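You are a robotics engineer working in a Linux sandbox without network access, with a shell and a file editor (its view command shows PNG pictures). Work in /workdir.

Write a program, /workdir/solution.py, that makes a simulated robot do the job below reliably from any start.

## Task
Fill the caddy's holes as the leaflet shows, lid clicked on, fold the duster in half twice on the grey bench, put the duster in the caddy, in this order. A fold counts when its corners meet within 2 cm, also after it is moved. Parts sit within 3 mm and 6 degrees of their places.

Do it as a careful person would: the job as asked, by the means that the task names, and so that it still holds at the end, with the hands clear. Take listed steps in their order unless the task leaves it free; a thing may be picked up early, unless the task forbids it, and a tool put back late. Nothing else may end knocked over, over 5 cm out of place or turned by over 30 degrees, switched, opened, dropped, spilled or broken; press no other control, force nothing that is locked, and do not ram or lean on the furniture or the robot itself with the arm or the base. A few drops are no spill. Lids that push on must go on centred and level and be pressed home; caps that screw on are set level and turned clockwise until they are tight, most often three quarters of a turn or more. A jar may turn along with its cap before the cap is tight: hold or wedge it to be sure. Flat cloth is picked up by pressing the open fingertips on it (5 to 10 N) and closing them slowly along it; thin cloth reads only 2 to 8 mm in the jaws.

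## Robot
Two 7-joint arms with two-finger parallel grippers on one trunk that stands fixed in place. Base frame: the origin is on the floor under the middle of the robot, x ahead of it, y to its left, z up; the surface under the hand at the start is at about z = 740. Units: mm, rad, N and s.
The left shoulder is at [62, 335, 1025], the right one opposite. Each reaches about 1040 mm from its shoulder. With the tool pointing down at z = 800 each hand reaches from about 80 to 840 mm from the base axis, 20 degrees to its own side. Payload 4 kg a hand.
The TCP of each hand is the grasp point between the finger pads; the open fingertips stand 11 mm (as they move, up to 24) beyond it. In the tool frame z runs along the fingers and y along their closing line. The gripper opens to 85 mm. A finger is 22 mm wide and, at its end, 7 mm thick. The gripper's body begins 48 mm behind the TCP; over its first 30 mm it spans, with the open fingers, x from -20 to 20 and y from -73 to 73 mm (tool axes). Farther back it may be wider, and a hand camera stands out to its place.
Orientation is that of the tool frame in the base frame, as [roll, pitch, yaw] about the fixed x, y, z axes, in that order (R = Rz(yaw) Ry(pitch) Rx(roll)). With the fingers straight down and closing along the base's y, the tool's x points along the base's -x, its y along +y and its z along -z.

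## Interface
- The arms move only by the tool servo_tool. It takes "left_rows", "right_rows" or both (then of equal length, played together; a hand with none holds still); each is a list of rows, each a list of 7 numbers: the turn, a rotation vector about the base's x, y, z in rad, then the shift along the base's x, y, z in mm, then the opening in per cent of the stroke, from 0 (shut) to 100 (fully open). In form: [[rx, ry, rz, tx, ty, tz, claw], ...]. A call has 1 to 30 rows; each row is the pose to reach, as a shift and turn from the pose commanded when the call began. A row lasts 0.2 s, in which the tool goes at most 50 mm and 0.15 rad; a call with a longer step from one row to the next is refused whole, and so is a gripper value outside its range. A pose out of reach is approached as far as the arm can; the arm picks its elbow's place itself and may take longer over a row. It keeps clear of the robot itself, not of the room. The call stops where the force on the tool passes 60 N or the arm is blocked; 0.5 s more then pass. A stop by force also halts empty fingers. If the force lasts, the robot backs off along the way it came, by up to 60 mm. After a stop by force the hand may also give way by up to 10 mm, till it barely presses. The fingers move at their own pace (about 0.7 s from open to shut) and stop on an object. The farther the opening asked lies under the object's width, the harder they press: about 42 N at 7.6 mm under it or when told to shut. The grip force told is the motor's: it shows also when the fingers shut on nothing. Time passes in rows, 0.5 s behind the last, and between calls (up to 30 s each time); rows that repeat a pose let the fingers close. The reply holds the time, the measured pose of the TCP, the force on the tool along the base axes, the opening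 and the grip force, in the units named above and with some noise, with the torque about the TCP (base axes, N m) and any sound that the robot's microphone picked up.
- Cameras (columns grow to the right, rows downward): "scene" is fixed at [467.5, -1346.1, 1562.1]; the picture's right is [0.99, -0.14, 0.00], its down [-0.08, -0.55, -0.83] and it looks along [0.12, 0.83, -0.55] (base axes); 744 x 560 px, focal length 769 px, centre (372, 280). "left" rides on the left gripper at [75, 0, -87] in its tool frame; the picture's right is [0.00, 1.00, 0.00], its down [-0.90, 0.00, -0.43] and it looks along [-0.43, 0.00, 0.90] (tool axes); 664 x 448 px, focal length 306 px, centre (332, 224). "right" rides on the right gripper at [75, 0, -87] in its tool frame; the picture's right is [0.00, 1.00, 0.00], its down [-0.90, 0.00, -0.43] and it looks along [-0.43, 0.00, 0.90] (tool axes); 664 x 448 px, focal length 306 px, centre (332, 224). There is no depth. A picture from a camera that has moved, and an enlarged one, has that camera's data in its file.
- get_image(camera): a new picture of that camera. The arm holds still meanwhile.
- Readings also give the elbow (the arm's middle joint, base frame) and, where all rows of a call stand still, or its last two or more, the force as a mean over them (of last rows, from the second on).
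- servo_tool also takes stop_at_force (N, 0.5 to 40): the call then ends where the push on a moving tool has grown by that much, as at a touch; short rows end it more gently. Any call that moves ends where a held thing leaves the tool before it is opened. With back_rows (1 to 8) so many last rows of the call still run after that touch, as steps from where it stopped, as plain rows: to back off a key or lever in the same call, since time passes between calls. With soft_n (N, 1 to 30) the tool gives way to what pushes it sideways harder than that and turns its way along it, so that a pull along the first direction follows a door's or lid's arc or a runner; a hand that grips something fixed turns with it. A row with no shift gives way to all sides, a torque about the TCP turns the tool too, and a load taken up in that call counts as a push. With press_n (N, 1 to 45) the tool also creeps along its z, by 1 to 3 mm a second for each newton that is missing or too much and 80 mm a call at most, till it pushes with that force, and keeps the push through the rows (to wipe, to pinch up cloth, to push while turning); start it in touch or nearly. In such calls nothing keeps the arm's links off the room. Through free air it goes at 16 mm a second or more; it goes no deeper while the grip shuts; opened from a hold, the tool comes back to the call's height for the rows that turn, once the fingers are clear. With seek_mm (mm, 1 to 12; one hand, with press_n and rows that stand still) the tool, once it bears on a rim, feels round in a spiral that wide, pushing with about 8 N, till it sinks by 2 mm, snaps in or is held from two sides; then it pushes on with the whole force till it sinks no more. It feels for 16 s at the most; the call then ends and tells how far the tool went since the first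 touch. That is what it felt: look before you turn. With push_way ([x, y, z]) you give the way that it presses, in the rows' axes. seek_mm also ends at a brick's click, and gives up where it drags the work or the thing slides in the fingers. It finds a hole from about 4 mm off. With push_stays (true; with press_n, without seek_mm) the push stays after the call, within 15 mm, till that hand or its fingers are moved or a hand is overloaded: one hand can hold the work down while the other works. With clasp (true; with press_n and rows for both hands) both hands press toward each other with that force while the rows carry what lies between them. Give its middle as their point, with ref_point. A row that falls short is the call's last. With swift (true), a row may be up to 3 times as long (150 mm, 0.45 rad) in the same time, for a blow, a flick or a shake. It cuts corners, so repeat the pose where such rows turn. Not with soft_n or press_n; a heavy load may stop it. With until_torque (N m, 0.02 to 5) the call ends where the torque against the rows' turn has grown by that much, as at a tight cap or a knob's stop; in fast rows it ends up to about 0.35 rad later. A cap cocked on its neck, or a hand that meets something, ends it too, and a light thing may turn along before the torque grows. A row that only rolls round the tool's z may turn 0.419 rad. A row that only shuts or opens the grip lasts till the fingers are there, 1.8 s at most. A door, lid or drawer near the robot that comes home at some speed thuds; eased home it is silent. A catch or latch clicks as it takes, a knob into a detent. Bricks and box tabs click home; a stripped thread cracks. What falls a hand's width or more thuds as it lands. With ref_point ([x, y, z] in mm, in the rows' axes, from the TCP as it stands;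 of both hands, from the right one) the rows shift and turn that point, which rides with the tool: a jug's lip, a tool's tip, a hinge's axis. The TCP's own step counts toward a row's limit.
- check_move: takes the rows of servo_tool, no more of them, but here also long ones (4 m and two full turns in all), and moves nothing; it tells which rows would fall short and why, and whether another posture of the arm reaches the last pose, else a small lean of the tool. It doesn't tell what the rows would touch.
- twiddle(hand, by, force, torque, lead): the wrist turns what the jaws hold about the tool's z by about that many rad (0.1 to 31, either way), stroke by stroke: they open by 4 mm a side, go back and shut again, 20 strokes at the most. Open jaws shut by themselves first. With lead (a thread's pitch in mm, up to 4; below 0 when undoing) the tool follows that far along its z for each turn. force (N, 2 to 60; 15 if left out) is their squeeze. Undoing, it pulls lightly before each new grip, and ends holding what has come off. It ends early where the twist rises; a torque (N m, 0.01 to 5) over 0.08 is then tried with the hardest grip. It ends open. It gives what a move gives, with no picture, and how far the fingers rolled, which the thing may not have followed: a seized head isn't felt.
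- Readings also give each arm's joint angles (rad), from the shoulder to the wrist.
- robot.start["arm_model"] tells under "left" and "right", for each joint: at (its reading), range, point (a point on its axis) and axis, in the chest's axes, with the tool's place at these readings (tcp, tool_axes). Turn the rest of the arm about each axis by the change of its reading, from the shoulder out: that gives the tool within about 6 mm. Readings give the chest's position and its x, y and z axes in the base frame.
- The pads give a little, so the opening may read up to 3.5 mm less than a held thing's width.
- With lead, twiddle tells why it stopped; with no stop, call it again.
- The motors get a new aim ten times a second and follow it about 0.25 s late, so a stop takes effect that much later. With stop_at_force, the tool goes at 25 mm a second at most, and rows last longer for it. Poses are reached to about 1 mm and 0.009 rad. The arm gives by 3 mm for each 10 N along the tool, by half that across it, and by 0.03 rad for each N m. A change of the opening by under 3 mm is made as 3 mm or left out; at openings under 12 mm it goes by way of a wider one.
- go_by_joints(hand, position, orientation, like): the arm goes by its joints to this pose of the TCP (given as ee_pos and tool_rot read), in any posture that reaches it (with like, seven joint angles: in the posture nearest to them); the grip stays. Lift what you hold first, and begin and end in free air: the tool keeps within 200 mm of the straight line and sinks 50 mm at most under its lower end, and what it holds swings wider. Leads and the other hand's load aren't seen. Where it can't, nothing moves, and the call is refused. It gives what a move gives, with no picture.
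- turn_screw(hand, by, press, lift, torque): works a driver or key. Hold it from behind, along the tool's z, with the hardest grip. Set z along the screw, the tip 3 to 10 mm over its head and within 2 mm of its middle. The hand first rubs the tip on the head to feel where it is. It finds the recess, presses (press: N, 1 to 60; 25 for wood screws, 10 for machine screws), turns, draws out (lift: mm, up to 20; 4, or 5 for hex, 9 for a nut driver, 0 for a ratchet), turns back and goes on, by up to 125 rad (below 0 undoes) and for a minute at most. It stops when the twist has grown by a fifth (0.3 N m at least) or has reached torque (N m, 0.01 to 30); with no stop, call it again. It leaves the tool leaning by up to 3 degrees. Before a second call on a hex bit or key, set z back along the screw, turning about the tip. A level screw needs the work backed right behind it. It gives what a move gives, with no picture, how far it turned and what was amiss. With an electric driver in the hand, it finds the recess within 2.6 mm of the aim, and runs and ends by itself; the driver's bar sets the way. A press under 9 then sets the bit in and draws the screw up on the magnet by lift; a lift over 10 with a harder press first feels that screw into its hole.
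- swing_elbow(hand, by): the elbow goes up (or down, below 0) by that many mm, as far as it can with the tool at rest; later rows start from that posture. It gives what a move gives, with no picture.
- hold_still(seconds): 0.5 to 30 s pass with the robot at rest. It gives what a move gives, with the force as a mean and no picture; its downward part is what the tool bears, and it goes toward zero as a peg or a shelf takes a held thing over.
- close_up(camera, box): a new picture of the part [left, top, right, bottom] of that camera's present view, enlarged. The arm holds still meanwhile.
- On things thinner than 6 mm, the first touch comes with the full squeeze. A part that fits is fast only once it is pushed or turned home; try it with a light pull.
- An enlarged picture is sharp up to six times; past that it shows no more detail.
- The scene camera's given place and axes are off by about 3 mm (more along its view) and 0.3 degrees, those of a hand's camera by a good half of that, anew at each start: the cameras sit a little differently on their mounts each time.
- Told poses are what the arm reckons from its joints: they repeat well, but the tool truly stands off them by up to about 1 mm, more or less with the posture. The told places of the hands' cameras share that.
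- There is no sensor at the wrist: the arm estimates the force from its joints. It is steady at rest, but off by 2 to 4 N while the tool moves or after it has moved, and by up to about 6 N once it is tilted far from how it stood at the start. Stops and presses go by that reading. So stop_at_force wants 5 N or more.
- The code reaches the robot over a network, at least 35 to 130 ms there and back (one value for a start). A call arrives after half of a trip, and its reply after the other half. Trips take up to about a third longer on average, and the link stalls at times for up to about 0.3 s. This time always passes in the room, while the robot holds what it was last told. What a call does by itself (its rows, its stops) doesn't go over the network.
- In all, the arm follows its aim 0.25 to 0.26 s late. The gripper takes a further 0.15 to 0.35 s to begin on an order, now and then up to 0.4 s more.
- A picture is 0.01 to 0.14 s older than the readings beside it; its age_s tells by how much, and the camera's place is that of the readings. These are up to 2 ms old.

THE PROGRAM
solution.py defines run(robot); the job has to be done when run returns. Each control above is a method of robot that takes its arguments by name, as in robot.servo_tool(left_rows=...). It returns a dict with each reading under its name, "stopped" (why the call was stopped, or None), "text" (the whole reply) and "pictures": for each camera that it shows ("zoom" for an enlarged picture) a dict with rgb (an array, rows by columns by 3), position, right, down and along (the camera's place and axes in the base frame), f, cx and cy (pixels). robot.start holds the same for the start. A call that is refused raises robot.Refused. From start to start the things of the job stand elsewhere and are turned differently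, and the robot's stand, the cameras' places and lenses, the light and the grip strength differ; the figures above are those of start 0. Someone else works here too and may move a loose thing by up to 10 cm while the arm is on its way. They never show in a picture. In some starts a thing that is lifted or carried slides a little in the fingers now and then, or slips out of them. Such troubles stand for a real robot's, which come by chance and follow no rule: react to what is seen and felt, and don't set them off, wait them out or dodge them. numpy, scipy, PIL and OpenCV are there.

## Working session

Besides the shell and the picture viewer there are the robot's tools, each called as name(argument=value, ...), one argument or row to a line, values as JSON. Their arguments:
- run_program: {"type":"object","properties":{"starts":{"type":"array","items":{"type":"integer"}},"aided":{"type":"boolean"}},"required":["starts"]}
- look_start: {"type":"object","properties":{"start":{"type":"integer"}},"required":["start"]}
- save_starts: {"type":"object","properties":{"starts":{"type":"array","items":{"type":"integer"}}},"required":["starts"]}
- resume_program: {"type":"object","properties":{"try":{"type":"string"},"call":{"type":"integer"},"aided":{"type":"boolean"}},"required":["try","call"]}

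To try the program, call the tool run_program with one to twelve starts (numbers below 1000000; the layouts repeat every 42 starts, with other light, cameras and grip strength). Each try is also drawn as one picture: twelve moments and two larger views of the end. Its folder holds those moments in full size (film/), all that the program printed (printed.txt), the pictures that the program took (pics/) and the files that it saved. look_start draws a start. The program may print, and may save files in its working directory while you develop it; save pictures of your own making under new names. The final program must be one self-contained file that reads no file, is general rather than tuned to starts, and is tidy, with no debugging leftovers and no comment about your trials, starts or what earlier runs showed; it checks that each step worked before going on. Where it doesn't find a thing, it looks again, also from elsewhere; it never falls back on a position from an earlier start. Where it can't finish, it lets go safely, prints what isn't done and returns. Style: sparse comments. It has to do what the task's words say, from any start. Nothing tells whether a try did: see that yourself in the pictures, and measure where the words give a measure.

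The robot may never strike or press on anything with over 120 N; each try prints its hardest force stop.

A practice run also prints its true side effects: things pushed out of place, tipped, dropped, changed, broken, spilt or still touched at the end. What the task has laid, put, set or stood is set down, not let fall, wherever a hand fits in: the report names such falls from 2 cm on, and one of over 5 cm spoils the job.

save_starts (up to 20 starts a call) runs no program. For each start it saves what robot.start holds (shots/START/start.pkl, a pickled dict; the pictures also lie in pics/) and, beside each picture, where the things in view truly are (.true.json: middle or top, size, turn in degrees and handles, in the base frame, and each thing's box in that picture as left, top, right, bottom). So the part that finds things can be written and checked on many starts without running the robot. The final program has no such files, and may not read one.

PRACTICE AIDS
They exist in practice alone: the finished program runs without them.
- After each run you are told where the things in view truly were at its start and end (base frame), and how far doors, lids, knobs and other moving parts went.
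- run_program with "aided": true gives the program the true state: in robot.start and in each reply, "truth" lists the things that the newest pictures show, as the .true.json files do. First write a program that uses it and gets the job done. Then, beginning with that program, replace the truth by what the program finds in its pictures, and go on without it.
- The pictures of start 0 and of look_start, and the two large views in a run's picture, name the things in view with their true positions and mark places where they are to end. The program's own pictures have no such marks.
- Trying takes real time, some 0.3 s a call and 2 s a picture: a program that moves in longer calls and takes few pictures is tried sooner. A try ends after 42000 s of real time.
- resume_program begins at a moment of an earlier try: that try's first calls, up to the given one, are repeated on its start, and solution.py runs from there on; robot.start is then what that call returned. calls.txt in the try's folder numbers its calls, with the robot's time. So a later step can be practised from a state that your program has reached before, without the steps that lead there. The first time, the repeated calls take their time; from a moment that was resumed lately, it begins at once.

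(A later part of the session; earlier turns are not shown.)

```bash
cd /workdir && cat src/d_parts.py
```

```text
PITCHES = (0.0, 0.2, -0.2, 0.4, -0.35, 0.6)
CAN_TOP = CADDY_FLOOR + 42
LID_SEAT = CADDY_FLOOR + 34.5
HOVER = 56.0
PAD_MIDDLE = 12 * UP


def grip_point(name, pose, axes):
    """Where the TCP is when it holds a part that rests in this pose."""
    width, height, depth = GRIPS[name]
    above_ground = width / 2 if is_lying(pose[1]) else height
    depth = min(depth, (above_ground - 1.5 - 9 * abs(axes[2, 0])) / -axes[2, 2])
    return pose[0] + height * pose[1][:, 2] - (fingertip(width) - depth) * axes[:, 2]


def headroom(name, axes):
    """How far a hand rises from its grip to be clear of a part."""
    return (GRIPS[name][0] / 2 if is_lying(axes) else SIZES[name][1] - GRIPS[name][1]) + 42


def lowest_tip(axes, width):
    """From the TCP to where the fingertips first touch a level thing."""
    return axes @ [-7 * np.sign(round(axes[2, 0], 1)), 0, fingertip(width)]


def heading_of(axes):
    return bearing(across(axes[:, 1]))


def slipped(hold, axes, slid, tilt):
    """A hold after the part has slid down and tipped between the pads."""
    spin = turn(np.multiply.outer(tilt, [0, 1, 0]))
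    origin = hold[0] - np.multiply.outer(slid, axes[2]) - PAD_MIDDLE
    return PAD_MIDDLE + (spin @ origin[..., None])[..., 0], spin @ hold[1]


def cheapest(options):
    best = min(options, key=lambda option: option[0], default=None)
    if best is None:
        raise Failed("the arms have no way to do it")
    return best


class Filler:
    """Puts the parts into the caddy. A hold is a part's pose in the tool frame."""

    def __init__(self, place):
        self.place, self.rig = place, place.rig
        self.hand = self.part = self.hold = self.source = self.lost_at = None
        self.fell = self.upside_down = False
        self.empty, self.drawn, self.fitted, self.tilt = [], [], set(), 0.0

    def seat(self, name):
        if name == "lid":
            return at(self.place.parts["can"][0], LID_SEAT), turn(self.place.caddy[2] * UP)
        return at(out_of(self.place.caddy, HOLES[name]), CADDY_FLOOR), turn(self.place.caddy[2] * UP)

    def stance(self, hand, name, pose, pitch, turns=None, seated=False):
        """The cost and the tool axes of the best way to hold a part in this pose, headed by one of turns from its yaw."""
        place = self.place
        outward, yaw = bearing(pose[0] - SHOULDER[hand]), row_of(name, *pose)[2]
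        balls = hand_balls(GRIPS[name][0] + (10 if seated else 22))
        parked = placed(hand_balls(STROKE), *PARK[OTHER[hand]])
        options = [(math.inf, None)]
        for swing in turns or np.arange(0, 6.28, math.pi / (2 if name == "bar" else 12)):
            axes = tool_axes(yaw + swing, pitch)
            pos = grip_point(name, pose, axes)
            effort = max(strain(hand, pos, axes), strain(hand, at(pos, 890), axes))
            if effort >= 1:
                continue
            swept = np.concatenate([placed(balls, pos + z * UP, axes) for z in (0, 25, 60)])
            room = place.clearance(swept, (name, "can") if pose[0][2] > BLOCK_TOP + 12 else (name,), parked)
            if room > 1.5:
                cost = 1.5 * effort ** 2 + 0.15 * abs(wrap(yaw + swing - outward)) + max(0, 12 - room) / 5
                options.append((cost + max(0, 10 - place.heap_distance(swept)) / 6 + 0.3 * seated * abs(math.sin(swing)), axes))
        return cheapest(options)

    def carry_plan(self, hand, name, source, goal, seated=False, turns=None, pitches=PITCHES, tip_by=0.0):
        """The cheapest (cost, hand, axes to pick with, axes to put down with) between two poses."""
        best = (math.inf, hand, None, None)
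        for pitch in pitches:
            if 3 * abs(pitch) < best[0]:
                cost, pick = self.stance(hand, name, source, pitch, turns)
                if cost < math.inf:
                    more, put = self.stance(hand, name, goal, pitch + tip_by, None if tip_by else turns, seated)
                    best = cheapest([best, (cost + more + 3 * abs(pitch), hand, pick, put)])
        return best

    def free_spots(self, name):
        """Free places on the bench that both hands get at, the best first."""
        place = self.place
        spots = lattice(np.arange(320, 700, 20), np.arange(-260, 460, 20), [BENCH_Z])
        room = place.room_on_bench(spots) + 25
        for other, (origin, _) in place.parts.items():
            if other != name:
                room = np.minimum(room, np.linalg.norm(spots[:, :2] - origin[:2], axis=1) - SIZES[other][0])
        if len(place.heap):
            room = np.minimum(room, np.linalg.norm(spots[:, None, :2] - place.heap, axis=2).min(1))
        far = np.max([np.linalg.norm(spots[:, :2] - SHOULDER[hand][:2], axis=1) for hand in HANDS], 0)
        cost = np.maximum(far - 600, 0) / 60 + np.maximum(130 - room, 0) / 30 + np.abs(spots[:, 1]) / 400
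        return spots[room > 65][np.argsort(cost[room > 65])]

    def ways_onward(self, name):
        """Plans that take a standing part to its seat, or to where the other hand gets it."""
        source, seat = self.place.parts[name], self.seat(name)
        plans = [(*self.carry_plan(hand, name, source, seat, True), None) for hand in HANDS]
        if cheapest(plans)[0] > 4:
            for spot, hand in itertools.product(self.free_spots(name)[:12:6], HANDS):
                last = nearer_hand(seat[0])
                goal = spot, turn(bearing(spot - SHOULDER[last]) * UP)
                cost, *first = self.carry_plan(hand, name, source, goal)
                if cost < math.inf and norm(spot - source[0]) > 40:
                    plans.append((cost + 2 + self.carry_plan(last, name, goal, seat, True)[0], *first, goal))
        return plans

    def ways_upright(self, name, source, spots):
        plans = []
        for spot, hand in itertools.product(spots, HANDS):
            upright = spot, turn(bearing(spot - SHOULDER[hand]) * UP)
            for swing, pitches, tip_by in ((math.pi, (0.9, 1.05), -math.pi / 2), (0.0, (-0.55, -0.7), math.pi / 2)):
                plans.append((*self.carry_plan(hand, name, source, upright, False, [swing], pitches, tip_by), upright))
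        return plans

    def ways_up(self, name):
        """Plans that stand a lying part up, or else lay it where that can be done."""
        source, spots = self.place.parts[name], self.free_spots(name)
        spots = np.r_[spots[:24:8], spots[40:160:40]]
        plans = self.ways_upright(name, source, spots[:3])
        if cheapest(plans)[0] > 9:
            plans += self.ways_upright(name, source, spots[3:])
            for spot, hand, (swing, yaw) in itertools.product(spots, HANDS, ((math.pi, math.pi), (0.0, 1.9), (0.0, -1.9))):
                laid = pose_of(resting(name, self.place.ground, True), at(spot, bearing(spot - SHOULDER[hand]) + yaw))
                cost, *rest = self.carry_plan(hand, name, source, laid, False, [swing])
                if cost < math.inf:
                    plans.append((cost + 6 + cheapest(self.ways_upright(name, laid, spots[:1]))[0], *rest, laid))
        return plans

    def way_loose(self, name):
        """The hand, its pose and the stroke with which shut fingertips draw a part away from what hems it in."""
        place, pose = self.place, self.place.parts[name]
        row, own = row_of(name, *pose), part_balls(name, *pose)
        top = at(row, place.ground(row) + (GRIPS[name][0] if is_lying(pose[1]) else SIZES[name][1]))
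        homeward = unit(at((450, 0), top[2]) - top)

        def gain(out):
            tried = sum(max(0, 10 - norm((top + 25 * out)[:2] - spot) / 4) for spot in self.drawn)
            return min(place.clearance(placed(own, 25 * out, np.eye(3)), [name]), 40) + 8 * out @ homeward - tried

        out = max((at(way(row[2] + swing), 0) for swing in np.arange(0, 6.28, math.pi / 4)), key=gain)
        options = []
        for hand, swing, pitch, beyond in itertools.product(HANDS, np.arange(0, 6.28, math.pi / 4), PITCHES + (0.85,), (11, 7, 3, -1)):
            axes = tool_axes(row[2] + swing, pitch)
            pos = top - 2.3 * UP - beyond * out - lowest_tip(axes, 0)
            effort = max(strain(hand, pos, axes), strain(hand, pos + 45 * UP, axes))
            if effort < 1:
                stroke = (16 + 2 * beyond) * out
                swept = np.concatenate([placed(hand_balls(0), pos + step, axes) for step in (0, stroke, 45 * UP)])
                if place.clearance(swept, [name]) > 0:
                    options.append((effort + abs(pitch) - beyond / 3, hand, pos, axes, stroke))
        return cheapest(options)[1:]

    def draw_loose(self, name):
        place, rig, spot = self.place, self.rig, row_of(name, *self.place.parts[name])[:2]
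        place.overlook(spot, 260)
        if not self.sight(nearer_hand(spot), name) or sum(norm(spot - other) < 4 for other in self.drawn) > 1:
            raise Failed(f"no hand can take the {name}")
        hand, pos, axes, stroke = self.way_loose(name)
        self.hand, self.part = hand, name
        self.drawn.append(spot)
        place.park(OTHER[hand])
        place.travel(hand, pos + 45 * UP, axes, claw=0)
        rig.move(hand, pos + 8 * UP, axes, speed=60, stop_at_force=12)
        rig.move(hand, pos, axes, speed=15, stop_at_force=12)
        note("rake", name, pos, stroke, rig.pos(hand) - pos, rig.force(hand))
        rig.move(hand, pos + stroke, axes, speed=20, stop_at_force=20)
        rig.shift(hand, 60 * UP, speed=60)
        self.lost_at = place.parts.pop(name)[0]

    def sight(self, hand, name, seated=False):
        """Looks closely at a resting part and takes its exact place."""
        place = self.place
        origin, axes = place.parts[name]
        lying, known = is_lying(axes), row_of(name, origin, axes)
        view = self.rig.peer(hand, origin + SIZES[name][1] * 0.6 * axes[:, 2], 55).without([], place.heap)
        poses = resting(name, place.ground, True) if lying else standing(origin[2])
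        spin = 0.04 if lying else 0.07 * (name == "bar")
        rows = lattice(np.arange(-15, 16, 2.5), np.arange(-15, 16, 2.5), np.arange(-12, 13, 3) * spin if spin else [0])
        row, score = search(SHAPES[name].above(BLOCK_TOP - origin[2] if seated else -1), [view], poses, known + rows, (1, 1, spin), 1.5, 0.4, 2)
        if name == "can" and self.fell and not lying and not seated:
            other, match = search(UPTURNED_BASE, [view], poses, known + rows, (1, 1, 0), 1.5, 0.4, 2)
            self.upside_down = match > 0.3 and (score < 0.27 or UPTURNED_LABEL.tone_score([view], *poses(other[None]))[0] > 0.6)
            note("upturned?", score, match, UPTURNED_LABEL.tone_score([view], *poses(other[None])), self.upside_down)
            row, score = (other, match) if self.upside_down else (row, score)
        note("sight", name, row, score, row - known)
        found = score > (0.2 if seated else 0.27)
        if found:
            place.parts[name] = pose_of(poses, row)
        return found

    def settle(self, hand, pos, axes):
        """Takes out what is left between the hand and a pose."""
        rig = self.rig
        if norm(rig.pos(hand) - pos) > 0.35 or Rotation.from_matrix(rig.axes(hand) @ axes.T).magnitude() > 0.006:
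            rig.move(hand, pos, axes, speed=40)

    def come_over(self, hand, name, pose, axes):
        above = grip_point(name, pose, axes) + headroom(name, pose[1]) * UP
        self.place.travel(hand, above, axes, claw=min(GRIPS[name][0] + 22, STROKE))

    def grasp(self, hand, name, pose, axes):
        rig, pos = self.rig, grip_point(name, pose, axes)
        rig.move(hand, at(pos, rig.pos(hand)[2] - 15), axes)
        rig.move(hand, pos, axes, speed=60, stop_at_force=12)
        if rig.pos(hand)[2] > pos[2] + 4:
            raise Failed(f"the fingers met something at the {name}")
        self.settle(hand, pos, axes)
        rig.jaws({hand: GRIPS[name][0] - 10}, 4)
        note("grip", name, rig.width(hand), rig.state[hand + "_finger_force"], rig.pos(hand) - pos)
        self.check_grip(name)

    def pick(self, hand, name, axes):
        place, rig, planned = self.place, self.rig, self.place.parts[name]
        self.come_over(hand, name, planned, axes)
        if not self.sight(hand, name):
            raise Failed(f"the {name} is not where it was")
        pose = place.parts[name]
        axes = pose[1] @ planned[1].T @ axes
        self.grasp(hand, name, pose, axes)
        del place.parts[name]
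        self.source, self.tilt = (pose, axes), 0.0
        self.hold = rig.axes(hand).T @ (pose[0] - rig.pos(hand)) * [1, 0, 1], axes.T @ pose[1]
        rig.shift(hand, 26 * UP, speed=80)

    def check_grip(self, name):
        if not self.rig.is_loaded(self.hand) or self.rig.width(self.hand) > GRIPS[name][0] + (6 if name == "brush" else 2.5):
            raise Failed(f"the {name} is not in the jaws")

    def held_pose(self, hand):
        return self.rig.pos(hand) + self.rig.axes(hand) @ self.hold[0], self.rig.axes(hand) @ self.hold[1]

    def carry(self, hand, name, origin, axes):
        """Brings the held part to a place and makes up for how it has moved in the fingers; gives the hand's axes."""
        rig, height = self.rig, SIZES[name][1]
        self.check_grip(name)
        axes = axes @ hinge(1, -self.tilt)
        load = np.concatenate([part_balls(name, self.hold[0] - sunk * axes[2], self.hold[1]) for sunk in (0, height / 4)])
        self.place.travel(hand, origin - axes @ self.hold[0], axes, load=load)
        self.check_grip(name)
        slid, tilt = self.sight_hold(hand, name)
        if slid or tilt:
            self.hold, self.tilt, axes = slipped(self.hold, axes, slid, tilt), self.tilt + tilt, axes @ hinge(1, -tilt)
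            rig.reach({hand: [(origin - axes @ self.hold[0], axes)]}, speed=60)
        return axes

    def sight_hold(self, hand, name):
        """How far the held part has slid down and tipped in the fingers."""
        pos, axes, height = self.rig.pos(hand), self.rig.axes(hand), SIZES[name][1]
        origin, own = self.held_pose(hand)
        view = self.rig.peer(hand, origin + 0.6 * height * own[:, 2], 50)
        view.open = np.ones_like(view.open)
        tilts = [0] if name in ("can", "lid") else np.arange(-11, 12) * 0.04
        slid, tilt, x, y = lattice(np.arange(-4, 0.55 * height, 1), tilts, (-1, 0, 1), (-0.6, 0, 0.6)).T
        origins, turned = slipped(self.hold, axes, slid, tilt)
        poses = pos + (origins + np.c_[x, y, 0 * x]) @ axes.T, axes @ turned
        scores = SHAPES[name].edge_score([view], *poses, 0.5) * (1 + SHAPES[name].tone_score([view], *poses))
        moved = (slid > 2) | (np.abs(tilt) > 0.05)
        best = np.argmax(scores * (1 - 0.08 * moved - 0.004 * np.abs(slid) - 0.5 * np.abs(tilt) - 0.02 * np.abs(x)))
        note("slide", name, slid[best], tilt[best], scores[best] / 2, true_hold(self.rig, hand, name, origin, own))
        return moved[best] * max(slid[best], 0), tilt[best] * (abs(tilt[best]) > 0.05)

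    def sight_caddy(self, hand, name, held):
        """Takes the caddy's exact place from a close view of its holes."""
        place = self.place
        view = self.rig.peer(hand, at(self.seat(name)[0], BLOCK_TOP), 95).without([held] + place.hulls())
        shape = block_shape(PARTS[PARTS.index(name):])
        hole = at(HOLES[name], 0)
        poses = standing(lambda rows: BENCH_Z + rows[:, 3], pivot=hole)
        start = np.array([*out_of(place.caddy, hole)[:2], place.caddy[2], 0])
        rows = start + lattice(np.arange(-12, 13, 3), np.arange(-12, 13, 3), (-0.04, 0, 0.04), [0])
        matches = [search(shape, [view], poses, some, (1, 1, 0.01, 1), 2, 0.5, 2) for some in (start[None], rows)]
        row, score = max(matches, key=lambda match: match[1])
        note("block", name, (row - start) * [1, 1, 57.3, 1], score, shape.edge_score([view], *poses(row[None]), 0.5))
        if score < 0.2 or shape.edge_score([view], *poses(row[None]), 0.5)[0] < 0.48 or abs(row[3]) > 5:
            raise Failed("the caddy is not where it was")
        place.set_caddy(at(pose_of(poses, row)[0], row[2]))

    def sight_can(self, hand, held):
        origin, axes = self.seat("can")
        view = self.rig.peer(hand, at(origin, CAN_TOP), 55).without([held])
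        rim = Shape([(25, 0), (25, 1)]).ring(25, 0, 60, 1).spot("cream", [(8, 0, -4), (0, 12, -4), (0, -12, -4)])
        rows = at(origin, 0) + lattice(np.arange(-12, 13, 2), np.arange(-12, 13, 2), [0])
        row, score = search(rim, [view], standing(CAN_TOP), rows, (1, 1, 0), 1.2, 0.4, 1)
        note("rim", row[:2] - origin[:2], score)
        if score < 0.3:
            raise Failed("the open can is not where it was")
        self.place.parts["can"] = at(row, origin[2]), axes

    def hover_offset(self, name, axes):
        """From its target to where a held part leaves the camera a free view of it."""
        radius, height = SIZES[name]
        ahead, eye = at(way(heading_of(axes)), 0), axes @ (CAMERA_AT - self.hold[0])
        hidden = max(radius + (radius - eye @ ahead) * (HOVER + z) / (eye[2] - z) for z in (0, height))
        return HOVER * UP - (hidden + radius + 8) * ahead

    def insert(self, hand, name, axes):
        place, rig = self.place, self.rig
        planned = place.caddy[2]
        mouth = CAN_TOP if name == "lid" else BLOCK_TOP
        axes = self.carry(hand, name, at(self.seat(name)[0], mouth) + self.hover_offset(name, axes), axes)
        held = part_hull(name, *self.held_pose(hand), 3)
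        if name == "lid":
            self.sight_can(hand, held)
        else:
            self.sight_caddy(hand, name, held)
        axes, seat = turn((place.caddy[2] - planned) * UP) @ axes, self.seat(name)
        home = seat[0] - axes @ self.hold[0]
        entry = home + (mouth - seat[0][2]) * UP
        rig.move(hand, at(home, rig.pos(hand)[2]), axes, speed=90)
        rig.move(hand, entry + 4 * UP, axes, speed=60, stop_at_force=12)
        self.check_grip(name)
        if rig.pos(hand)[2] > entry[2] + 8:
            raise Failed(f"the {name} met something on its way down")
        self.settle(hand, entry + 4 * UP, axes)
        rig.sounds = ""
        rig.move(hand, entry - 6 * UP, axes, speed=15)
        on_rim = rig.pos(hand)[2] > entry[2] - 2.7
        note("entry", name, rig.pos(hand) - entry, rig.force(hand))
        self.check_grip(name)
        if on_rim:
            rig.shift(hand, 3 * UP)
            self.feel_round(hand)
        elif name != "lid":
            rig.shift(hand, (home[2] - rig.pos(hand)[2]) * UP, speed=20)
        note("home", name, rig.pos(hand) - home, rig.force(hand))
        if rig.pos(hand)[2] > home[2] + (5.5 if name == "lid" else 8):
            self.upside_down = self.fell and name == "lid"
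            raise Failed(f"the {name} did not go into its hole")
        self.let_go(hand, name, seat)
        if name == "lid":
            self.press_lid(hand, axes)
        if not self.is_seated(hand, name) and self.missing([name]):
            self.square_up(name)

    def square_up(self, name):
        """Squeezes a part that leans in its hole upright, across the block and then along it."""
        seat = self.seat(name)
        self.hand = hand = nearer_hand(seat[0])
        stances = [cheapest([self.stance(hand, name, seat, pitch, (swing, swing + math.pi), True) for pitch in PITCHES])
                   for swing in (0, math.pi / 2)]
        if name == "lid" or cheapest(stances)[1] is None:
            raise Failed(f"the {name} does not sit in its place")
        for _, axes in stances:
            if axes is not None and name not in self.place.parts:
                self.place.parts[name] = seat
                self.come_over(hand, name, seat, axes)
                self.open_wide(hand, name, grip_point(name, seat, axes))
                self.grasp(hand, name, seat, axes)
                self.let_go(hand, name, seat)
                self.is_seated(hand, name)
        self.place.parts.setdefault(name, seat)

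    def is_seated(self, hand, name):
        parts, seat = self.place.parts, self.seat(name)
        parts[name] = seat
        note("seated?", name, tz(self.rig, name))
        if not self.sight(hand, name, True) or norm(parts[name][0] - seat[0]) > (9 if name == "lid" else 4.5):
            del parts[name]
        return name in parts

    def missing(self, names):
        """Those of these parts that no slanting look at the block shows in their places."""
        place = self.place
        for tilt in (0.4, 0.3, -0.3):
            if names:
                middle, slant = out_of(place.caddy, HOLES["stick"]), across(way(place.caddy[2]))
                hand = nearer_hand(middle)
                place.overlook(middle, 280, slant=tilt * slant * math.copysign(1, slant @ (middle - SHOULDER[hand][:2])))
                names = [name for name in names if not self.is_seated(hand, name)]
            if names:
                place.seek_caddy()
        return names

    def feel_round(self, hand):
        self.rig.jaws({hand: self.rig.claw[hand]}, 2, press_n=8, seek_mm=4, push_way=[0, 0, -1])

    def press_lid(self, hand, axes):
        """Presses the middle of the lid with the fingertips, harder and harder till it clicks."""
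        rig = self.rig
        clear = rig.pos(hand)
        touch = self.place.parts["lid"][0] + 12.5 * UP - lowest_tip(axes, 12)
        rig.jaws({hand: 12}, 2)
        rig.move(hand, touch + 8 * UP, axes, speed=70)
        rig.move(hand, touch + 2 * UP, axes, speed=12)
        for force in (8, 15, 22, 30, 38, 45):
            if force == 15 and rig.pos(hand)[2] > touch[2] + 3.5:
                self.feel_round(hand)
            if force <= 15 or "snap" not in rig.sounds:
                rig.jaws({hand: 12}, 2, press_n=force, push_way=[0, 0, -1])
                note("press", force, rig.pos(hand) - touch, rig.force(hand), rig.sounds)
        rig.shift(hand, 15 * UP, speed=40)
        rig.move(hand, clear, axes, claw=70)
        if "snap" not in rig.sounds:
            self.upside_down = self.fell
            raise Failed("the lid did not click on")

    def open_wide(self, hand, name, pos):
        """Opens the jaws for a part as far as there is room with the hand at this place."""
        widths = GRIPS[name][0] + np.array([10, 18, 26])
        rooms = np.array([self.place.clearance(placed(hand_balls(width), pos, self.rig.axes(hand)), [name]) for width in widths])
        self.rig.jaws({hand: widths[rooms > min(rooms[0], 5) - 0.3].max()}, 3)

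    def let_go(self, hand, name, pose):
        self.open_wide(hand, name, self.rig.pos(hand))
        self.place.parts[name] = pose
        self.rig.shift(hand, headroom(name, pose[1]) * UP, speed=60)

    def set_down(self, hand, name, pose, axes):
        axes = self.carry(hand, name, pose[0] + 30 * UP, axes)
        self.rig.move(hand, pose[0] - axes @ self.hold[0] - 2 * UP, axes, speed=25, stop_at_force=10)
        self.let_go(hand, name, (pose[0], axes @ self.hold[1]))

    def turn_over(self, giver, name, spot):
        """Passes the held part to the other hand, which takes it by its other end and stands it on the spot."""
        place, rig, taker = self.place, self.rig, OTHER[giver]
        width, height, depth = GRIPS[name]
        pitch = math.asin(self.source[1][2, 0]) + math.pi / 2
        self.carry(giver, name, at((min(spot[0], 520), 0), 930), tool_axes(-SIDE[giver] * math.pi / 2, pitch))
        axes = leaning(0.0, [0, SIDE[giver] * math.pi / 2])
        foot = fingertip(width) - depth + height
        pos = self.held_pose(giver)[0] - (foot - SIZES[name][1]) * axes[:, 2]
        place.travel(taker, pos - 90 * axes[:, 2], axes, claw=width + 20)
        rig.move(taker, pos, axes, speed=60)
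        rig.jaws({taker: width - 10}, 4)
        if abs(rig.width(taker) - width) > 4:
            rig.jaws({taker: STROKE})
            rig.shift(taker, -90 * axes[:, 2])
            raise Failed(f"the {name} could not be passed from hand to hand")
        rig.jaws({giver: width + 20}, 3)
        rig.shift(giver, -90 * rig.axes(giver)[:, 2])
        self.hand, self.hold, self.tilt = taker, (foot * UP, tool_axes(0.0).T), 0.0
        self.source, self.upside_down = ((spot, np.eye(3)), tool_axes(0.0)), False
        place.park(giver)
        self.set_down(taker, name, *self.source)

    def ways_aside(self, name):
        """Plans that stand a part on a free spot."""
        goals = [(spot, np.eye(3)) for spot in self.free_spots(None)[:12:6]]
        return [(*self.carry_plan(hand, name, self.place.parts[name], goal), goal) for goal in goals for hand in HANDS]

    def advance(self, name):
        """Carries a part one stage on its way, or a neighbour out of the way; tells whether the part is in its place."""
        parts = self.place.parts
        plans = [(*plan, name) for plan in (self.ways_up if is_lying(parts[name][1]) else self.ways_onward)(name)]
        for other in PARTS[PARTS.index(name) + 1:]:
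            blocked = all(plan[0] == math.inf for plan in plans)
            if blocked and other in parts and not is_lying(parts[other][1]) and norm(parts[other][0] - parts[name][0]) < 110:
                plans += [(*plan, other) for plan in self.ways_aside(other)]
        cost, hand, pick, put, goal, name = cheapest(plans + [(math.inf, None, None, None, None, name)])
        note("plan", name, np.array([p[0] for p in plans]), hand, goal is None)
        if cost == math.inf:
            self.draw_loose(name)
            return False
        self.hand, self.part = hand, name
        self.place.park(OTHER[hand])
        self.pick(hand, name, pick)
        if self.upside_down:
            self.turn_over(hand, name, self.free_spots(name)[0])
        elif goal is not None:
            self.set_down(hand, name, goal, put)
        else:
            self.insert(hand, name, put)
            return True
        return False

    def put_back(self, hand, name):
        """Sets the held part down as it was taken, or else in the same way on a free spot."""
        (origin, own), axes = self.source
        goals = [self.source]
        for spot, swing in itertools.product(self.free_spots(None)[:24:8], (0, 1.2, -1.2)):
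            spin = turn((bearing(spot - SHOULDER[hand]) + swing - heading_of(axes)) * UP)
            goals.append(((spot + (origin[2] - self.place.ground(origin)) * UP, spin @ own), spin @ axes))
        for goal in goals:
            with contextlib.suppress(Failed):
                self.set_down(hand, name, *goal)
                self.lost_at = None
                return
        self.lost_at = self.rig.pos(hand)
        self.place.unload(hand)

    def recover(self, name):
        """Frees the hand after a trouble, and forgets where the part is unless it is in sight."""
        place, rig, hand = self.place, self.rig, self.hand
        if name not in place.parts:
            self.lost_at = rig.pos(hand)
        elif rig.is_loaded(hand):
            rig.jaws({hand: min(rig.width(hand) + 10, STROKE)}, 3)
        rig.shift(hand, max(0.0, 850 - rig.pos(hand)[2]) * UP, speed=60)
        if rig.is_loaded(hand):
            self.put_back(hand, name)
        self.fell |= name not in place.parts
        if name in place.parts and not self.sight(hand, name):
            self.forget(name)
        place.seek_caddy()

    def forget(self, name):
        spot = row_of(name, *self.place.parts.pop(name))[:2]
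        self.empty.append(spot)
        self.lost_at = spot if self.lost_at is None else self.lost_at

    def fit(self, name):
        self.lost_at, self.empty, self.fell, self.upside_down = None, [], False, False
        for _ in range(30):
            self.hand = None
            if name not in self.place.parts:
                self.place.seek_part(name, self.lost_at, self.empty)
            try:
                if self.advance(name):
                    self.fitted.add(name)
                    return
            except Failed as trouble:
                print(f"{trouble}; trying again")
                note("TROUBLE", trouble)
                if self.hand is None:
                    self.forget(name)
                else:
                    with contextlib.suppress(Failed):
                        self.recover(self.part)
        raise Failed(f"the {name} could not be put in its place")

    def fill(self):
        """Fits the parts in the leaflet's order, and again those that are then not seen in their places."""
        for _ in range(3):
            for name in PARTS:
                if name not in self.fitted:
                    self.fit(name)
            for name in self.missing(PARTS[1:]):
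                try:
                    self.square_up(name)
                except Failed:
                    self.fitted.remove(name)
            if len(self.fitted) == len(PARTS):
                return
        raise Failed("the parts do not stay in their places")
```

```bash
cd /workdir && cut -c1-200 runs/104_start453/notes.txt | head -n -60 | tail -42; sed -n '/def spot_part/,/def seek_caddy/p' src/c_world.py | head -120; grep -n "def " src/c_world.py | cut -c1-90 | tr '\n' ';'
```

```text
[75 t122] caddy [ 681.2 -347.1    0.9] 0.65
[79 t127] spot stick False [ 608.4 -619.2    0. ] 0.13
[79 t127] spot stick True [ 482.3 -149.8    3.3] 0.33
[79 t127] plan stick [3.8 2.8 inf inf 3.8 3.  inf inf 3.9 2.6 inf inf] left False
[83 t140] sight stick [ 482.4 -160.7   -3.3] 0.06 [  0.04 -10.95  -0.32]
[83 t140] TROUBLE the stick is not where it was
[85 t142] sight stick [ 461.4 -167.3   -3.1] 0.07 [-21.  -17.6  -0.1]
[89 t152] caddy [ 680.8 -346.6    0.9] 0.66
[93 t157] spot stick False [ 654.5 -346.6    0. ] 0.54
[93 t157] spot stick True [ 497.4 -364.2    1.2] 0.26
[97 t163] spot stick False [662.8  80.6   0. ] 0.11
[97 t163] spot stick True [733.5  85.1   2.4] 0.26
[102 t176] spot stick False [661.8 179.4   0. ] 0.18
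[102 t176] spot stick True [798.2 569.    1.9] 0.17
[106 t185] spot stick False [ 735.8 -591.5    0. ] 0.10
[106 t185] spot stick True [ 495.5 -267.9    2.5] 0.40
[106 t185] plan stick [inf 3.8 inf 2.8 inf 4.  inf 2.8 inf 3.7 inf 3. ] right False
[109 t194] sight stick [ 477.8 -277.5    3.5] 0.11 [-17.74  -9.62   0.99]
[109 t194] TROUBLE the stick is not where it was
[111 t196] sight stick [ 468.  -269.3    3.1] 0.10 [-27.5  -1.4   0.6]
[113 t202] caddy [ 681.  -346.8    0.9] 0.65
[117 t205] spot stick False [ 725.4 -180.7    0. ] 0.13
[117 t205] spot stick True [ 475.8 -380.9    4.1] 0.29
[121 t213] spot stick False [677.7  72.9   0. ] 0.12
[121 t213] spot stick True [748.  100.9   2.5] 0.28
[125 t221] spot stick False [711.  288.3   0. ] 0.17
[125 t221] spot stick True [521.9 590.7   0.3] 0.28
[129 t229] spot stick False [ 684.5 -591.     0. ] 0.08
[129 t229] spot stick True [ 493.5 -271.6    2.6] 0.34
[133 t239] spot stick False [1024.6 -187.8    0. ] 0.27
[133 t239] spot stick True [1026.6 -193.6    2.8] 0.46
[133 t239] plan stick [inf inf inf inf inf inf inf inf inf inf inf inf inf inf inf inf inf inf inf inf inf inf inf inf] left False
[136 t243] sight stick [1017.5 -180.2    1.9] 0.12 [-9.11 13.38 -0.9 ]
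[136 t243] TROUBLE no hand can take the stick
[140 t250] spot stick False [ 595.  -656.5    0. ] 0.09
[140 t250] spot stick True [ 497.8 -366.6    1. ] 0.25
[145 t260] spot stick False [635.5  77.9   0. ] 0.11
[145 t260] spot stick True [740.5  93.2   2.5] 0.28
[149 t266] spot stick False [663.  178.2   0. ] 0.16
[149 t266] spot stick True [777.8 145.2   0.3] 0.18
[153 t273] spot stick False [ 690.1 -592.     0. ] 0.09
[153 t273] spot stick True [ 494.2 -270.6    2.6] 0.34
    def spot_part(self, name, views, places, doubted, lying=False):
        """The score and the pose of the best match of a part round these places, where no part but a doubted one is."""
        yaws = np.arange(0, 6.28, 0.314) if lying else (0, 0.52, 1.05) if name == "bar" else (0,)
        middles, rows = np.c_[places[:, :2], self.ground(places) + 10], np.zeros((0, 3))
        for yaw in yaws:
            reach = at(lying * SIZES[name][1] / 4 * way(yaw), 0)
            free = np.minimum(self.distances(middles + reach, doubted), self.distances(middles - reach, doubted)) > -5
            rows = np.r_[rows, middles[free] * [1, 1, 0] + yaw * UP]
        if not len(rows):
            raise Failed(f"there is no room for the {name} here")
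        poses, spin = resting(name, self.ground, lying), 0.04 if lying else 0.07 * (name == "bar")
        views = [view.without(self.hulls(doubted), self.heap) for view in views]

        def trust(row):
            return 1 if self.clearance(part_balls(name, *pose_of(poses, row)), doubted) > -14 else 0.6

        row, score = search(SHAPES[name], views, poses, rows, (1, 1, spin), 3, 1.2, 3 + 3 * lying, trust)
        note("spot", name, lying, row, score)
        return score, pose_of(poses, row)

    def find_parts(self, views):
        places = out_of(self.bench, lattice(np.arange(-345, 260, 4), np.arange(-605, 605, 4)))
        places = places[self.room_on_bench(places) > 5]
        views = [view.without([out_of(self.caddy, lattice((-115, 115), (-157, 157), (BENCH_Z, TRAY_TOP)))]) for view in views]
        readings = []
        for tins in itertools.permutations(("can", "lid")):
            self.parts, total = {}, 0.0
            for name in ("bar", *tins, "stick", "brush"):
                score, pose = self.spot_part(name, views, places, [name])
                if score > 0.33:
                    self.parts[name], total = pose, total + score
            readings.append((total, self.parts))
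        self.parts = max(readings, key=lambda reading: reading[0])[1]

    def seek_part(self, name, near, empty):
        """Looks for a part, standing or lying, first near a place and then all over, but not at the empty spots."""
        middles = [self.bench[:2] + [x, y] for x in (-200, 20) for y in (0, 380, -380)]
        middles = middles if near is None else [near[:2]] + middles
        for doubted, middle in itertools.product(([name], PARTS[PARTS.index(name):]), middles):
            with contextlib.suppress(Failed):
                views = [self.overlook(middle, 360)]
                views.append(self.overlook(middle, 360, [views[0].origin]))
                places = at(middle, BENCH_Z + 15) + lattice(np.arange(-220, 221, 4), np.arange(-240, 241, 4), [0])
                pixels = np.array([view.project(places) for view in views])
                inside = np.all((pixels > 35) & (pixels < views[0].size - 35), 2).any(0) & (self.bench_margin(places) > 8)
                for spot in empty:
                    inside &= np.linalg.norm(places[:, :2] - spot, axis=1) > 14
                rests = (False,) if name == "lid" else (False, True)
                matches = [self.spot_part(name, views, places[inside], doubted, lying) for lying in rests]
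                score, pose = max(matches, key=lambda match: match[0])
                if score > 0.33 and all(norm(row_of(name, *pose)[:2] - spot) > 8 for spot in empty):
                    for other in doubted:
                        if other in self.parts and norm(self.parts[other][0] - pose[0]) < 22:
                            del self.parts[other]
                    self.parts[name] = pose
                    return
        raise Failed(f"the {name} was not found")
8:def nearer_hand(point):;12:def hand_balls(width):;23:def placed(balls, pos, axes):;27:def forearm_balls(hand, joints):;32:def box_distance(*overhangs):;37:def into(frame, points):;43:def out_of(frame, points):;49:def part_hull(name, origin, axes, margin=2.0):;55:def part_balls(name, origin, axes):;64:def is_lying(axes):;68:def resting(name, ground, lying):;76:def pose_of(poses, row):;81:def row_of(name, origin, axes):;88:    def __init__(self, rig):;94:    def bench_margin(self, points):;98:    def ground(self, points):;103:    def caddy_distance(self, points):;109:    def leaflet_distance(self, points):;114:    def room_on_bench(self, points):;121:    def arm_balls(self, hand):;125:    def distances(self, points, skip=()):;138:    def clearance(self, balls, skip=(), others=None):;146:    def heap_distance(self, balls):;152:    def route(self, hand, pos, axes, balls, loaded):;157:        def room(pose):;161:        def ease(joints):;164:        def footing(pose):;193:    def travel(self, hand, pos, axes, claw=None, load=None):;216:    def straighten(self, hand, sag):;225:    def unwind(self, hand):;232:    def park(self, hand):;236:    def unload(self, hand):;244:    def viewpoint(self, hand, point, height, unlike, slant):;264:    def overlook(self, point, height=420.0, unlike=(), slant=(0, 0)):;272: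    def picture(self, camera):;279:    def bench_box(self):;282:    def survey(self):;307:    def find_furniture(self, hand_views, scene_view):;319:    def find_caddy(self, views):;327:    def seek_caddy(self):;334:    def check_caddy(self, views):;342:    def set_caddy(self, frame):;350:    def find_heap(self, views):;356:    def hulls(self, but=()):;362:    def spot_part(self, name, views, places, doubted, lying=False):;375:        def trust(row):;382:    def find_parts(self, views):;396:    def seek_part(self, name, near, empty):;
```

```bash
cd /workdir && cut -c1-200 runs/104_start453/notes.txt | head -n -102 | tail -12; sed -n '1,150p' src/c_world.py; sed -n '236,362p' src/c_world.py
```

```text
[54 t88] plan stick [inf 2.9] right True
[56 t94] sight stick [579.1 333.    0. ] 0.77 [-0.6   0.07  0.  ]
[60 t101] grip stick 25.60 41.40 [ 0.88 -0.51  1.1 ]
[62 t108]   >> stopped in row 27 (right hand): the held thing left the tool; the commanded pose is now the measured one
[62 t108] TROUBLE the load left the fingers
[65 t111] caddy [ 681.  -347.1    0.9] 0.65
[69 t114] spot stick False [ 654.4 -347.     0. ] 0.54
[69 t114] spot stick True [ 480.5 -384.7    4.3] 0.29
[69 t114] plan stick [inf 1.6] right True
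[71 t119] sight stick [ 653.5 -346.8    0. ] 0.25 [-0.85  0.21  0.  ]
[71 t119] TROUBLE the stick is not where it was
[73 t120] sight stick [ 654.1 -347.1    0. ] 0.25 [-0.25 -0.07  0.  ]
SIZES = {"can": (26.0, 42.0), "lid": (27.0, 11.0), "stick": (13.0, 56.0), "bar": (16.0, 62.0), "brush": (12.0, 83.0)}
# For each part: its width in the jaws, the height on it that is gripped, and how far the fingertips pass that.
GRIPS = {"can": (52.0, 30.0, 8.5), "lid": (53.5, 6.5, 4.2), "stick": (26.0, 40.0, 14.0),
         "bar": (24.0, 43.0, 15.0), "brush": (20.0, 39.0, 14.0)}
PARK = {hand: (np.array([385.0, 510.0 * SIDE[hand], 950.0]), tool_axes(0.0)) for hand in HANDS}


def nearer_hand(point):
    return "left" if point[1] > 0 else "right"


def hand_balls(width):
    """Balls (x, y, z, radius) that fill a hand, in its tool frame; the first sixteen are the pads."""
    half, tip = width / 2, fingertip(width)
    finger = [(x, half + 3, tip - z, 5) for x in (-6, 6) for z in (5, 14, 23, 32)]
    links = [(0, half + 7, tip - 26, 9), (0, 46, -78, 21), (0, 15, -68, 20), (55, 28, -148, 24)]
    links += [ball for x in (-6, 6) for ball in ((x, half + 18, tip - 50, 14), (x, half / 2 + 36, -56, 15))]
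    body = [(80, 0, -97, 23), (-42, 0, -95, 24), (0, 0, -310, 56)] + [(0, 0, -z, 43) for z in range(118, 300, 32)]
    mirrored = [[(x, y * side, z, r) for x, y, z, r in balls for side in (1, -1)] for balls in (finger, links)]
    return np.array(mirrored[0] + mirrored[1] + body, float)


def placed(balls, pos, axes):
    return np.c_[pos + balls[:, :3] @ axes.T, balls[:, 3]]


def forearm_balls(hand, joints):
    points = chain(hand, joints)[0]
    return np.c_[np.linspace(points[5], points[3], 6), np.linspace(55, 70, 6)]


def box_distance(*overhangs):
    overhangs = np.stack(np.broadcast_arrays(*overhangs))
    return np.linalg.norm(np.maximum(overhangs, 0), axis=0) + np.minimum(overhangs.max(0), 0)


def into(frame, points):
    """The two level coordinates of points in a frame given as x, y and yaw."""
    off = np.asarray(points)[..., :2] - frame[:2]
    return off @ way(frame[2]), off @ across(way(frame[2]))


def out_of(frame, points):
    points = np.array(points, float)
    points[..., :2] = frame[:2] + points[..., :2] @ np.array([way(frame[2]), across(way(frame[2]))])
    return points


def part_hull(name, origin, axes, margin=2.0):
    radius, height = SIZES[name]
    return origin + np.array([at((radius + margin) * way(a), z) for a in np.arange(0, 6.28, 0.4)
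                              for z in (-margin, height + margin)]) @ axes.T


def part_balls(name, origin, axes):
    radius, height = SIZES[name]
    if name in ("can", "lid"):
        balls = [(*(radius - 5) * way(a), z, 5) for a in np.arange(0, 6.28, 0.785) for z in (5, height - 5)]
    else:
        balls = [(0, 0, z, radius) for z in np.linspace(radius, height - radius, 4)]
    return placed(np.array(balls, float), origin, axes)


def is_lying(axes):
    return abs(axes[2, 2]) < 0.5


def resting(name, ground, lying):
    """Makes rows of x, y and yaw into poses of a part that stands, or lies with its top towards yaw."""
    width, height, _ = GRIPS[name]
    if lying:
        return standing(lambda rows: ground(rows) + width / 2, turn([0, math.pi / 2, 0]), height * UP)
    return standing(ground)


def pose_of(poses, row):
    origins, axes = poses(np.array([row], float))
    return origins[0], axes[0]


def row_of(name, origin, axes):
    return at(origin + GRIPS[name][1] * axes[:, 2], bearing(axes[:, 2 if is_lying(axes) else 0]))


class Workplace:
    """What stands where, and how the hands get about among it."""

    def __init__(self, rig):
        self.rig = rig
        self.bench = self.caddy = self.leaflet = None
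        self.parts = {}
        self.heap = np.zeros((0, 2))

    def bench_margin(self, points):
        u, v = into(self.bench, points)
        return np.minimum(BENCH_HALF[0] - np.abs(u), BENCH_HALF[1] - np.abs(v))

    def ground(self, points):
        """The height that a thing at these places rests on."""
        u, v = into(self.caddy, points)
        return np.where((np.abs(u) < 113) & (np.abs(v) < 155), np.where(v < -71, BLOCK_TOP, CADDY_FLOOR), BENCH_Z)

    def caddy_distance(self, points):
        u, v = into(self.caddy, points)
        tray = np.maximum(np.abs(u), np.abs(v - TRAY_MIDDLE[1]))
        return np.minimum(box_distance(np.abs(u) - 113, np.abs(v + 113) - 42, points[..., 2] - BLOCK_TOP),
                          box_distance(np.abs(tray - 109) - 4, points[..., 2] - TRAY_TOP))

    def leaflet_distance(self, points):
        u, v = into(self.leaflet, points)
        height = points[..., 2] - BENCH_Z
        return box_distance(np.abs(u) - 214, np.max([0.5 * height - 0.866 * (v + 104), height - 270, v - 100], 0))

    def room_on_bench(self, points):
        """How far these places on the bench are from its edges, the caddy and the leaflet."""
        u, v = into(self.caddy, points)
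        p, q = into(self.leaflet, points)
        return np.min([self.bench_margin(points), box_distance(np.abs(u) - 113, np.abs(v) - 155),
                       box_distance(np.abs(p) - 214, np.maximum(-104 - q, q - 400))], 0)

    def arm_balls(self, hand):
        rig = self.rig
        return np.r_[placed(hand_balls(rig.width(hand)), rig.pos(hand), rig.axes(hand)), forearm_balls(hand, rig.joints(hand))]

    def distances(self, points, skip=()):
        """How far these points are from anything but the bench, the duster and the skipped things."""
        u, v = into(self.bench, points)
        distances = [self.leaflet_distance(points), BENCH_HALF[0] + 50 - u, BENCH_HALF[1] + 180 - v]
        if "caddy" not in skip and self.caddy is not None:
            distances.append(self.caddy_distance(points))
        for name, (origin, axes) in self.parts.items():
            if name not in skip:
                radius, height = SIZES[name]
                x, y, z = ((points - origin) @ axes).T
                distances.append(box_distance(np.hypot(x, y) - radius, np.abs(z - height / 2) - height / 2))
        return np.min(distances, 0)

    def clearance(self, balls, skip=(), others=None):
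        """The least of those distances for these balls, also from other balls."""
        points = balls[:, :3]
        distances = self.distances(points, skip)
        if others is not None:
            distances = np.minimum(distances, (np.linalg.norm(points[:, None] - others[:, :3], axis=2) - others[:, 3]).min(1) - 25)
        return float((distances - balls[:, 3]).min())

    def heap_distance(self, balls):
        if not len(self.heap):
            return 999.0
        level = np.linalg.norm(balls[:, None, :2] - self.heap, axis=2).min(1)
        return float((box_distance(level - 4, balls[:, 2] - BENCH_Z - 60) - balls[:, 3]).min())
    def unload(self, hand):
        """Lowers what a hand holds till it touches, and lets go of it there."""
        rig = self.rig
        if rig.is_loaded(hand):
            rig.move(hand, at(rig.pos(hand), BENCH_Z + 20), speed=25, stop_at_force=8)
            rig.jaws({hand: min(rig.width(hand) + 12, STROKE)}, 3)
            rig.shift(hand, 90 * UP)

    def viewpoint(self, hand, point, height, unlike, slant):
        """A pose from which a hand's camera looks down on a point at a slant, away from the given camera places."""
        outward = bearing(point - SHOULDER[hand])
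        now = split_axes(self.rig.axes(hand))[0]
        others, balls = self.arm_balls(OTHER[hand]), hand_balls(STROKE)
        best = None
        for swing, pitch, scale in itertools.product(np.arange(-2.4, 2.5, 0.4), (-0.25, 0, 0.2, 0.45, 0.7), (1, 0.75)):
            axes = tool_axes(outward + swing, pitch)
            sight = axes @ CAMERA_AXES @ [0, -0.27, 1]
            camera = point + sight * scale * height / sight[2]
            pos = camera - axes @ CAMERA_AT
            effort = strain(hand, pos, axes)
            cost = effort + 20 * max(effort - 0.9, 0) + (4 + 20 * norm(slant)) * norm(sight[:2] - slant) ** 2 + 3 * (1 - scale)
            cost += 0.2 * abs(wrap(outward + swing - now)) + sum(max(0, 3 - norm(camera - u) / 50) for u in unlike)
            if best is None or cost < best[0]:
                cost += max(0, 25 - self.clearance(placed(balls, pos, axes), others=others))
            if best is None or cost < best[0]:
                best = cost, pos, axes
        return best[1:]

    def overlook(self, point, height=420.0, unlike=(), slant=(0, 0)):
        point = at(point, BENCH_Z)
        hand = nearer_hand(point)
        if abs(self.rig.pos(OTHER[hand])[1] - point[1]) < 330:
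            self.park(OTHER[hand])
        self.travel(hand, *self.viewpoint(hand, point, height, unlike, slant), claw=STROKE)
        return self.picture(hand)

    def picture(self, camera):
        view = self.rig.look(camera)
        view.balance(self.rig.cast.get(camera), self.bench_box())
        corners = lattice(*[(-0.9, 0.9)] * 3)
        balls = np.concatenate([self.arm_balls(hand) for hand in HANDS if hand != camera])
        return view.without([ball[:3] + ball[3] * corners for ball in balls])

    def bench_box(self):
        return self.bench[:2] - BENCH_HALF, self.bench[:2] + [60, BENCH_HALF[1]]

    def survey(self):
        """Finds the bench, the leaflet and the caddy, and returns views of the bench."""
        rig = self.rig
        first = [rig.view_of(camera, rig.robot.start["pictures"][camera]) for camera in HANDS]
        views = []
        for x, y in ((530, 330), (560, 170), (500, 450)):
            rig.follow({hand: [(at((x, y * SIDE[hand]), 1075), tool_axes(0.0, 0.15))] for hand in HANDS})
            views += [rig.look(hand) for hand in HANDS]
            wide = first + views + [rig.look("scene")]
            if self.find_furniture(wide[:-1], wide[-1]):
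                break
        else:
            raise Failed("the bench and the leaflet were not found")
        for view in wide:
            view.balance(None, self.bench_box())
        for hand, view in zip(HANDS, views[-2:]):
            rig.cast[hand] = view.cast
            rig.mount[hand] = mount_offset([view, rig.peer(hand, rig.pos(hand), 45)], rig.width(hand))
        rig.cast["scene"] = wide[-1].cast
        views += [self.overlook(self.bench[:2] + [-170, y]) for y in (380, -40)]
        if not self.find_caddy(wide + views[-2:]):
            self.seek_caddy()
        self.find_heap(views)
        return views

    def find_furniture(self, hand_views, scene_view):
        views = hand_views + [scene_view]
        rows = lattice(np.arange(450, 1000, 7), np.arange(-550, 550, 7), [0])
        x = search(bench_shape(), views, standing(), rows, (1, 1, 0), 5, 2)[0][0]
        rows = lattice([x], np.arange(-550, 550, 1.5), [0])
        ends = np.prod([bench_end_shape(side).score(hand_views, *standing()(rows), 2.5) for side in (1, -1)], 0) ** 0.5
        self.bench, bench_score = refine(bench_shape(), views, standing(), rows[ends.argmax()], (1, 1, 0.001), 3, 2)
        rows = lattice(np.arange(0, 320, 20), np.arange(-440, 440, 20), np.arange(-2.17, -0.9, 0.12)) + self.bench
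        self.leaflet, leaflet_score = search(leaflet_shape(), views, standing(), rows, (1, 1, 0.005), 10, 2)
        note("furniture", self.bench, bench_score, ends.max(), self.leaflet, leaflet_score)
        return min(bench_score, ends.max()) > 0.25 and leaflet_score > 0.24

    def find_caddy(self, views):
        rows = lattice(np.arange(-270, 220, 16), np.arange(-540, 540, 16), np.arange(0, 6.28, 0.175)) + self.bench
        found, score = search(caddy_shape(), views, standing(), rows, (1, 1, 0.008), 8, 1.5)
        note("caddy", found, score)
        if score > 0.35:
            self.set_caddy(found)
        return score > 0.35

    def seek_caddy(self):
        places = [self.bench[:2] + [-120, y] for y in (-330, -100, 150, 400)]
        for place in places if self.caddy is None else [self.caddy[:2]] + places:
            if self.find_caddy([self.overlook(place)]):
                return
        raise Failed("the caddy was not found")

    def check_caddy(self, views):
        """Looks for the caddy anew unless these views show it where it was."""
        found, score = refine(caddy_shape(), views, standing(), self.caddy, (1, 1, 0.008), 3, 1.5)
        if score < 0.3 or norm((found - self.caddy) * [1, 1, 150]) > 13:
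            note("CADDY MOVED?", found, self.caddy, score)
            with contextlib.suppress(Failed):
                self.seek_caddy()

    def set_caddy(self, frame):
        """Takes the caddy's new place, with the parts that are in it."""
        for name, (origin, axes) in self.parts.items():
            u, v = into(self.caddy, origin)
            if abs(u) < 113 and abs(v) < 155:
                self.parts[name] = out_of(frame, [u, v, origin[2]]), turn((frame[2] - self.caddy[2]) * UP) @ axes
        self.caddy = np.array(frame[:3])

    def find_heap(self, views):
        places = out_of(self.bench, lattice(np.arange(-380, 300, 6), np.arange(-640, 640, 6), [BENCH_Z + 14]))
        seen = sum(view.shows(places).astype(int) for view in views)
        yellow = sum(sample(view.yellow() * view.open, view.project(places)) for view in views)
        self.heap = places[(yellow > 0.6 * seen) & (seen > 0), :2]

    def hulls(self, but=()):
        """Points round the leaflet and round each known part."""
        board = [leaflet_point(x, rise) for x in (-218, 218) for rise in (-0.03, 1.02)] + [(218, 104, 0), (-218, 104, 0)]
        parts = [part_hull(name, *pose) for name, pose in self.parts.items() if name not in but]
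        return [out_of(self.leaflet, np.add(board, BENCH_Z * UP))] + parts

    def spot_part(self, name, views, places, doubted, lying=False):
```

```bash
cd /workdir && cat tmp/p.py; python3 tmp/p.py 2 600 104_start453 69 71
```

```text
import sys; sys.path.insert(0,'/workdir/dev')
from env import *
ims=[]
for a in sys.argv[3:]:
    if 'start' in a: r=a; V=runviews(r); continue
    lo,_,hi=a.partition('-')
    for n in range(int(lo),int(hi or lo)+1):
        if n in V:
            im=runview(r,n).rgb.copy(); cv2.putText(im,'%s %d'%(r[:3]+r[9:].rjust(3),n),(4,32),0,1.1,(255,0,255),2); ims.append(im)
sheet(ims,int(sys.argv[1]),int(sys.argv[2]))
```

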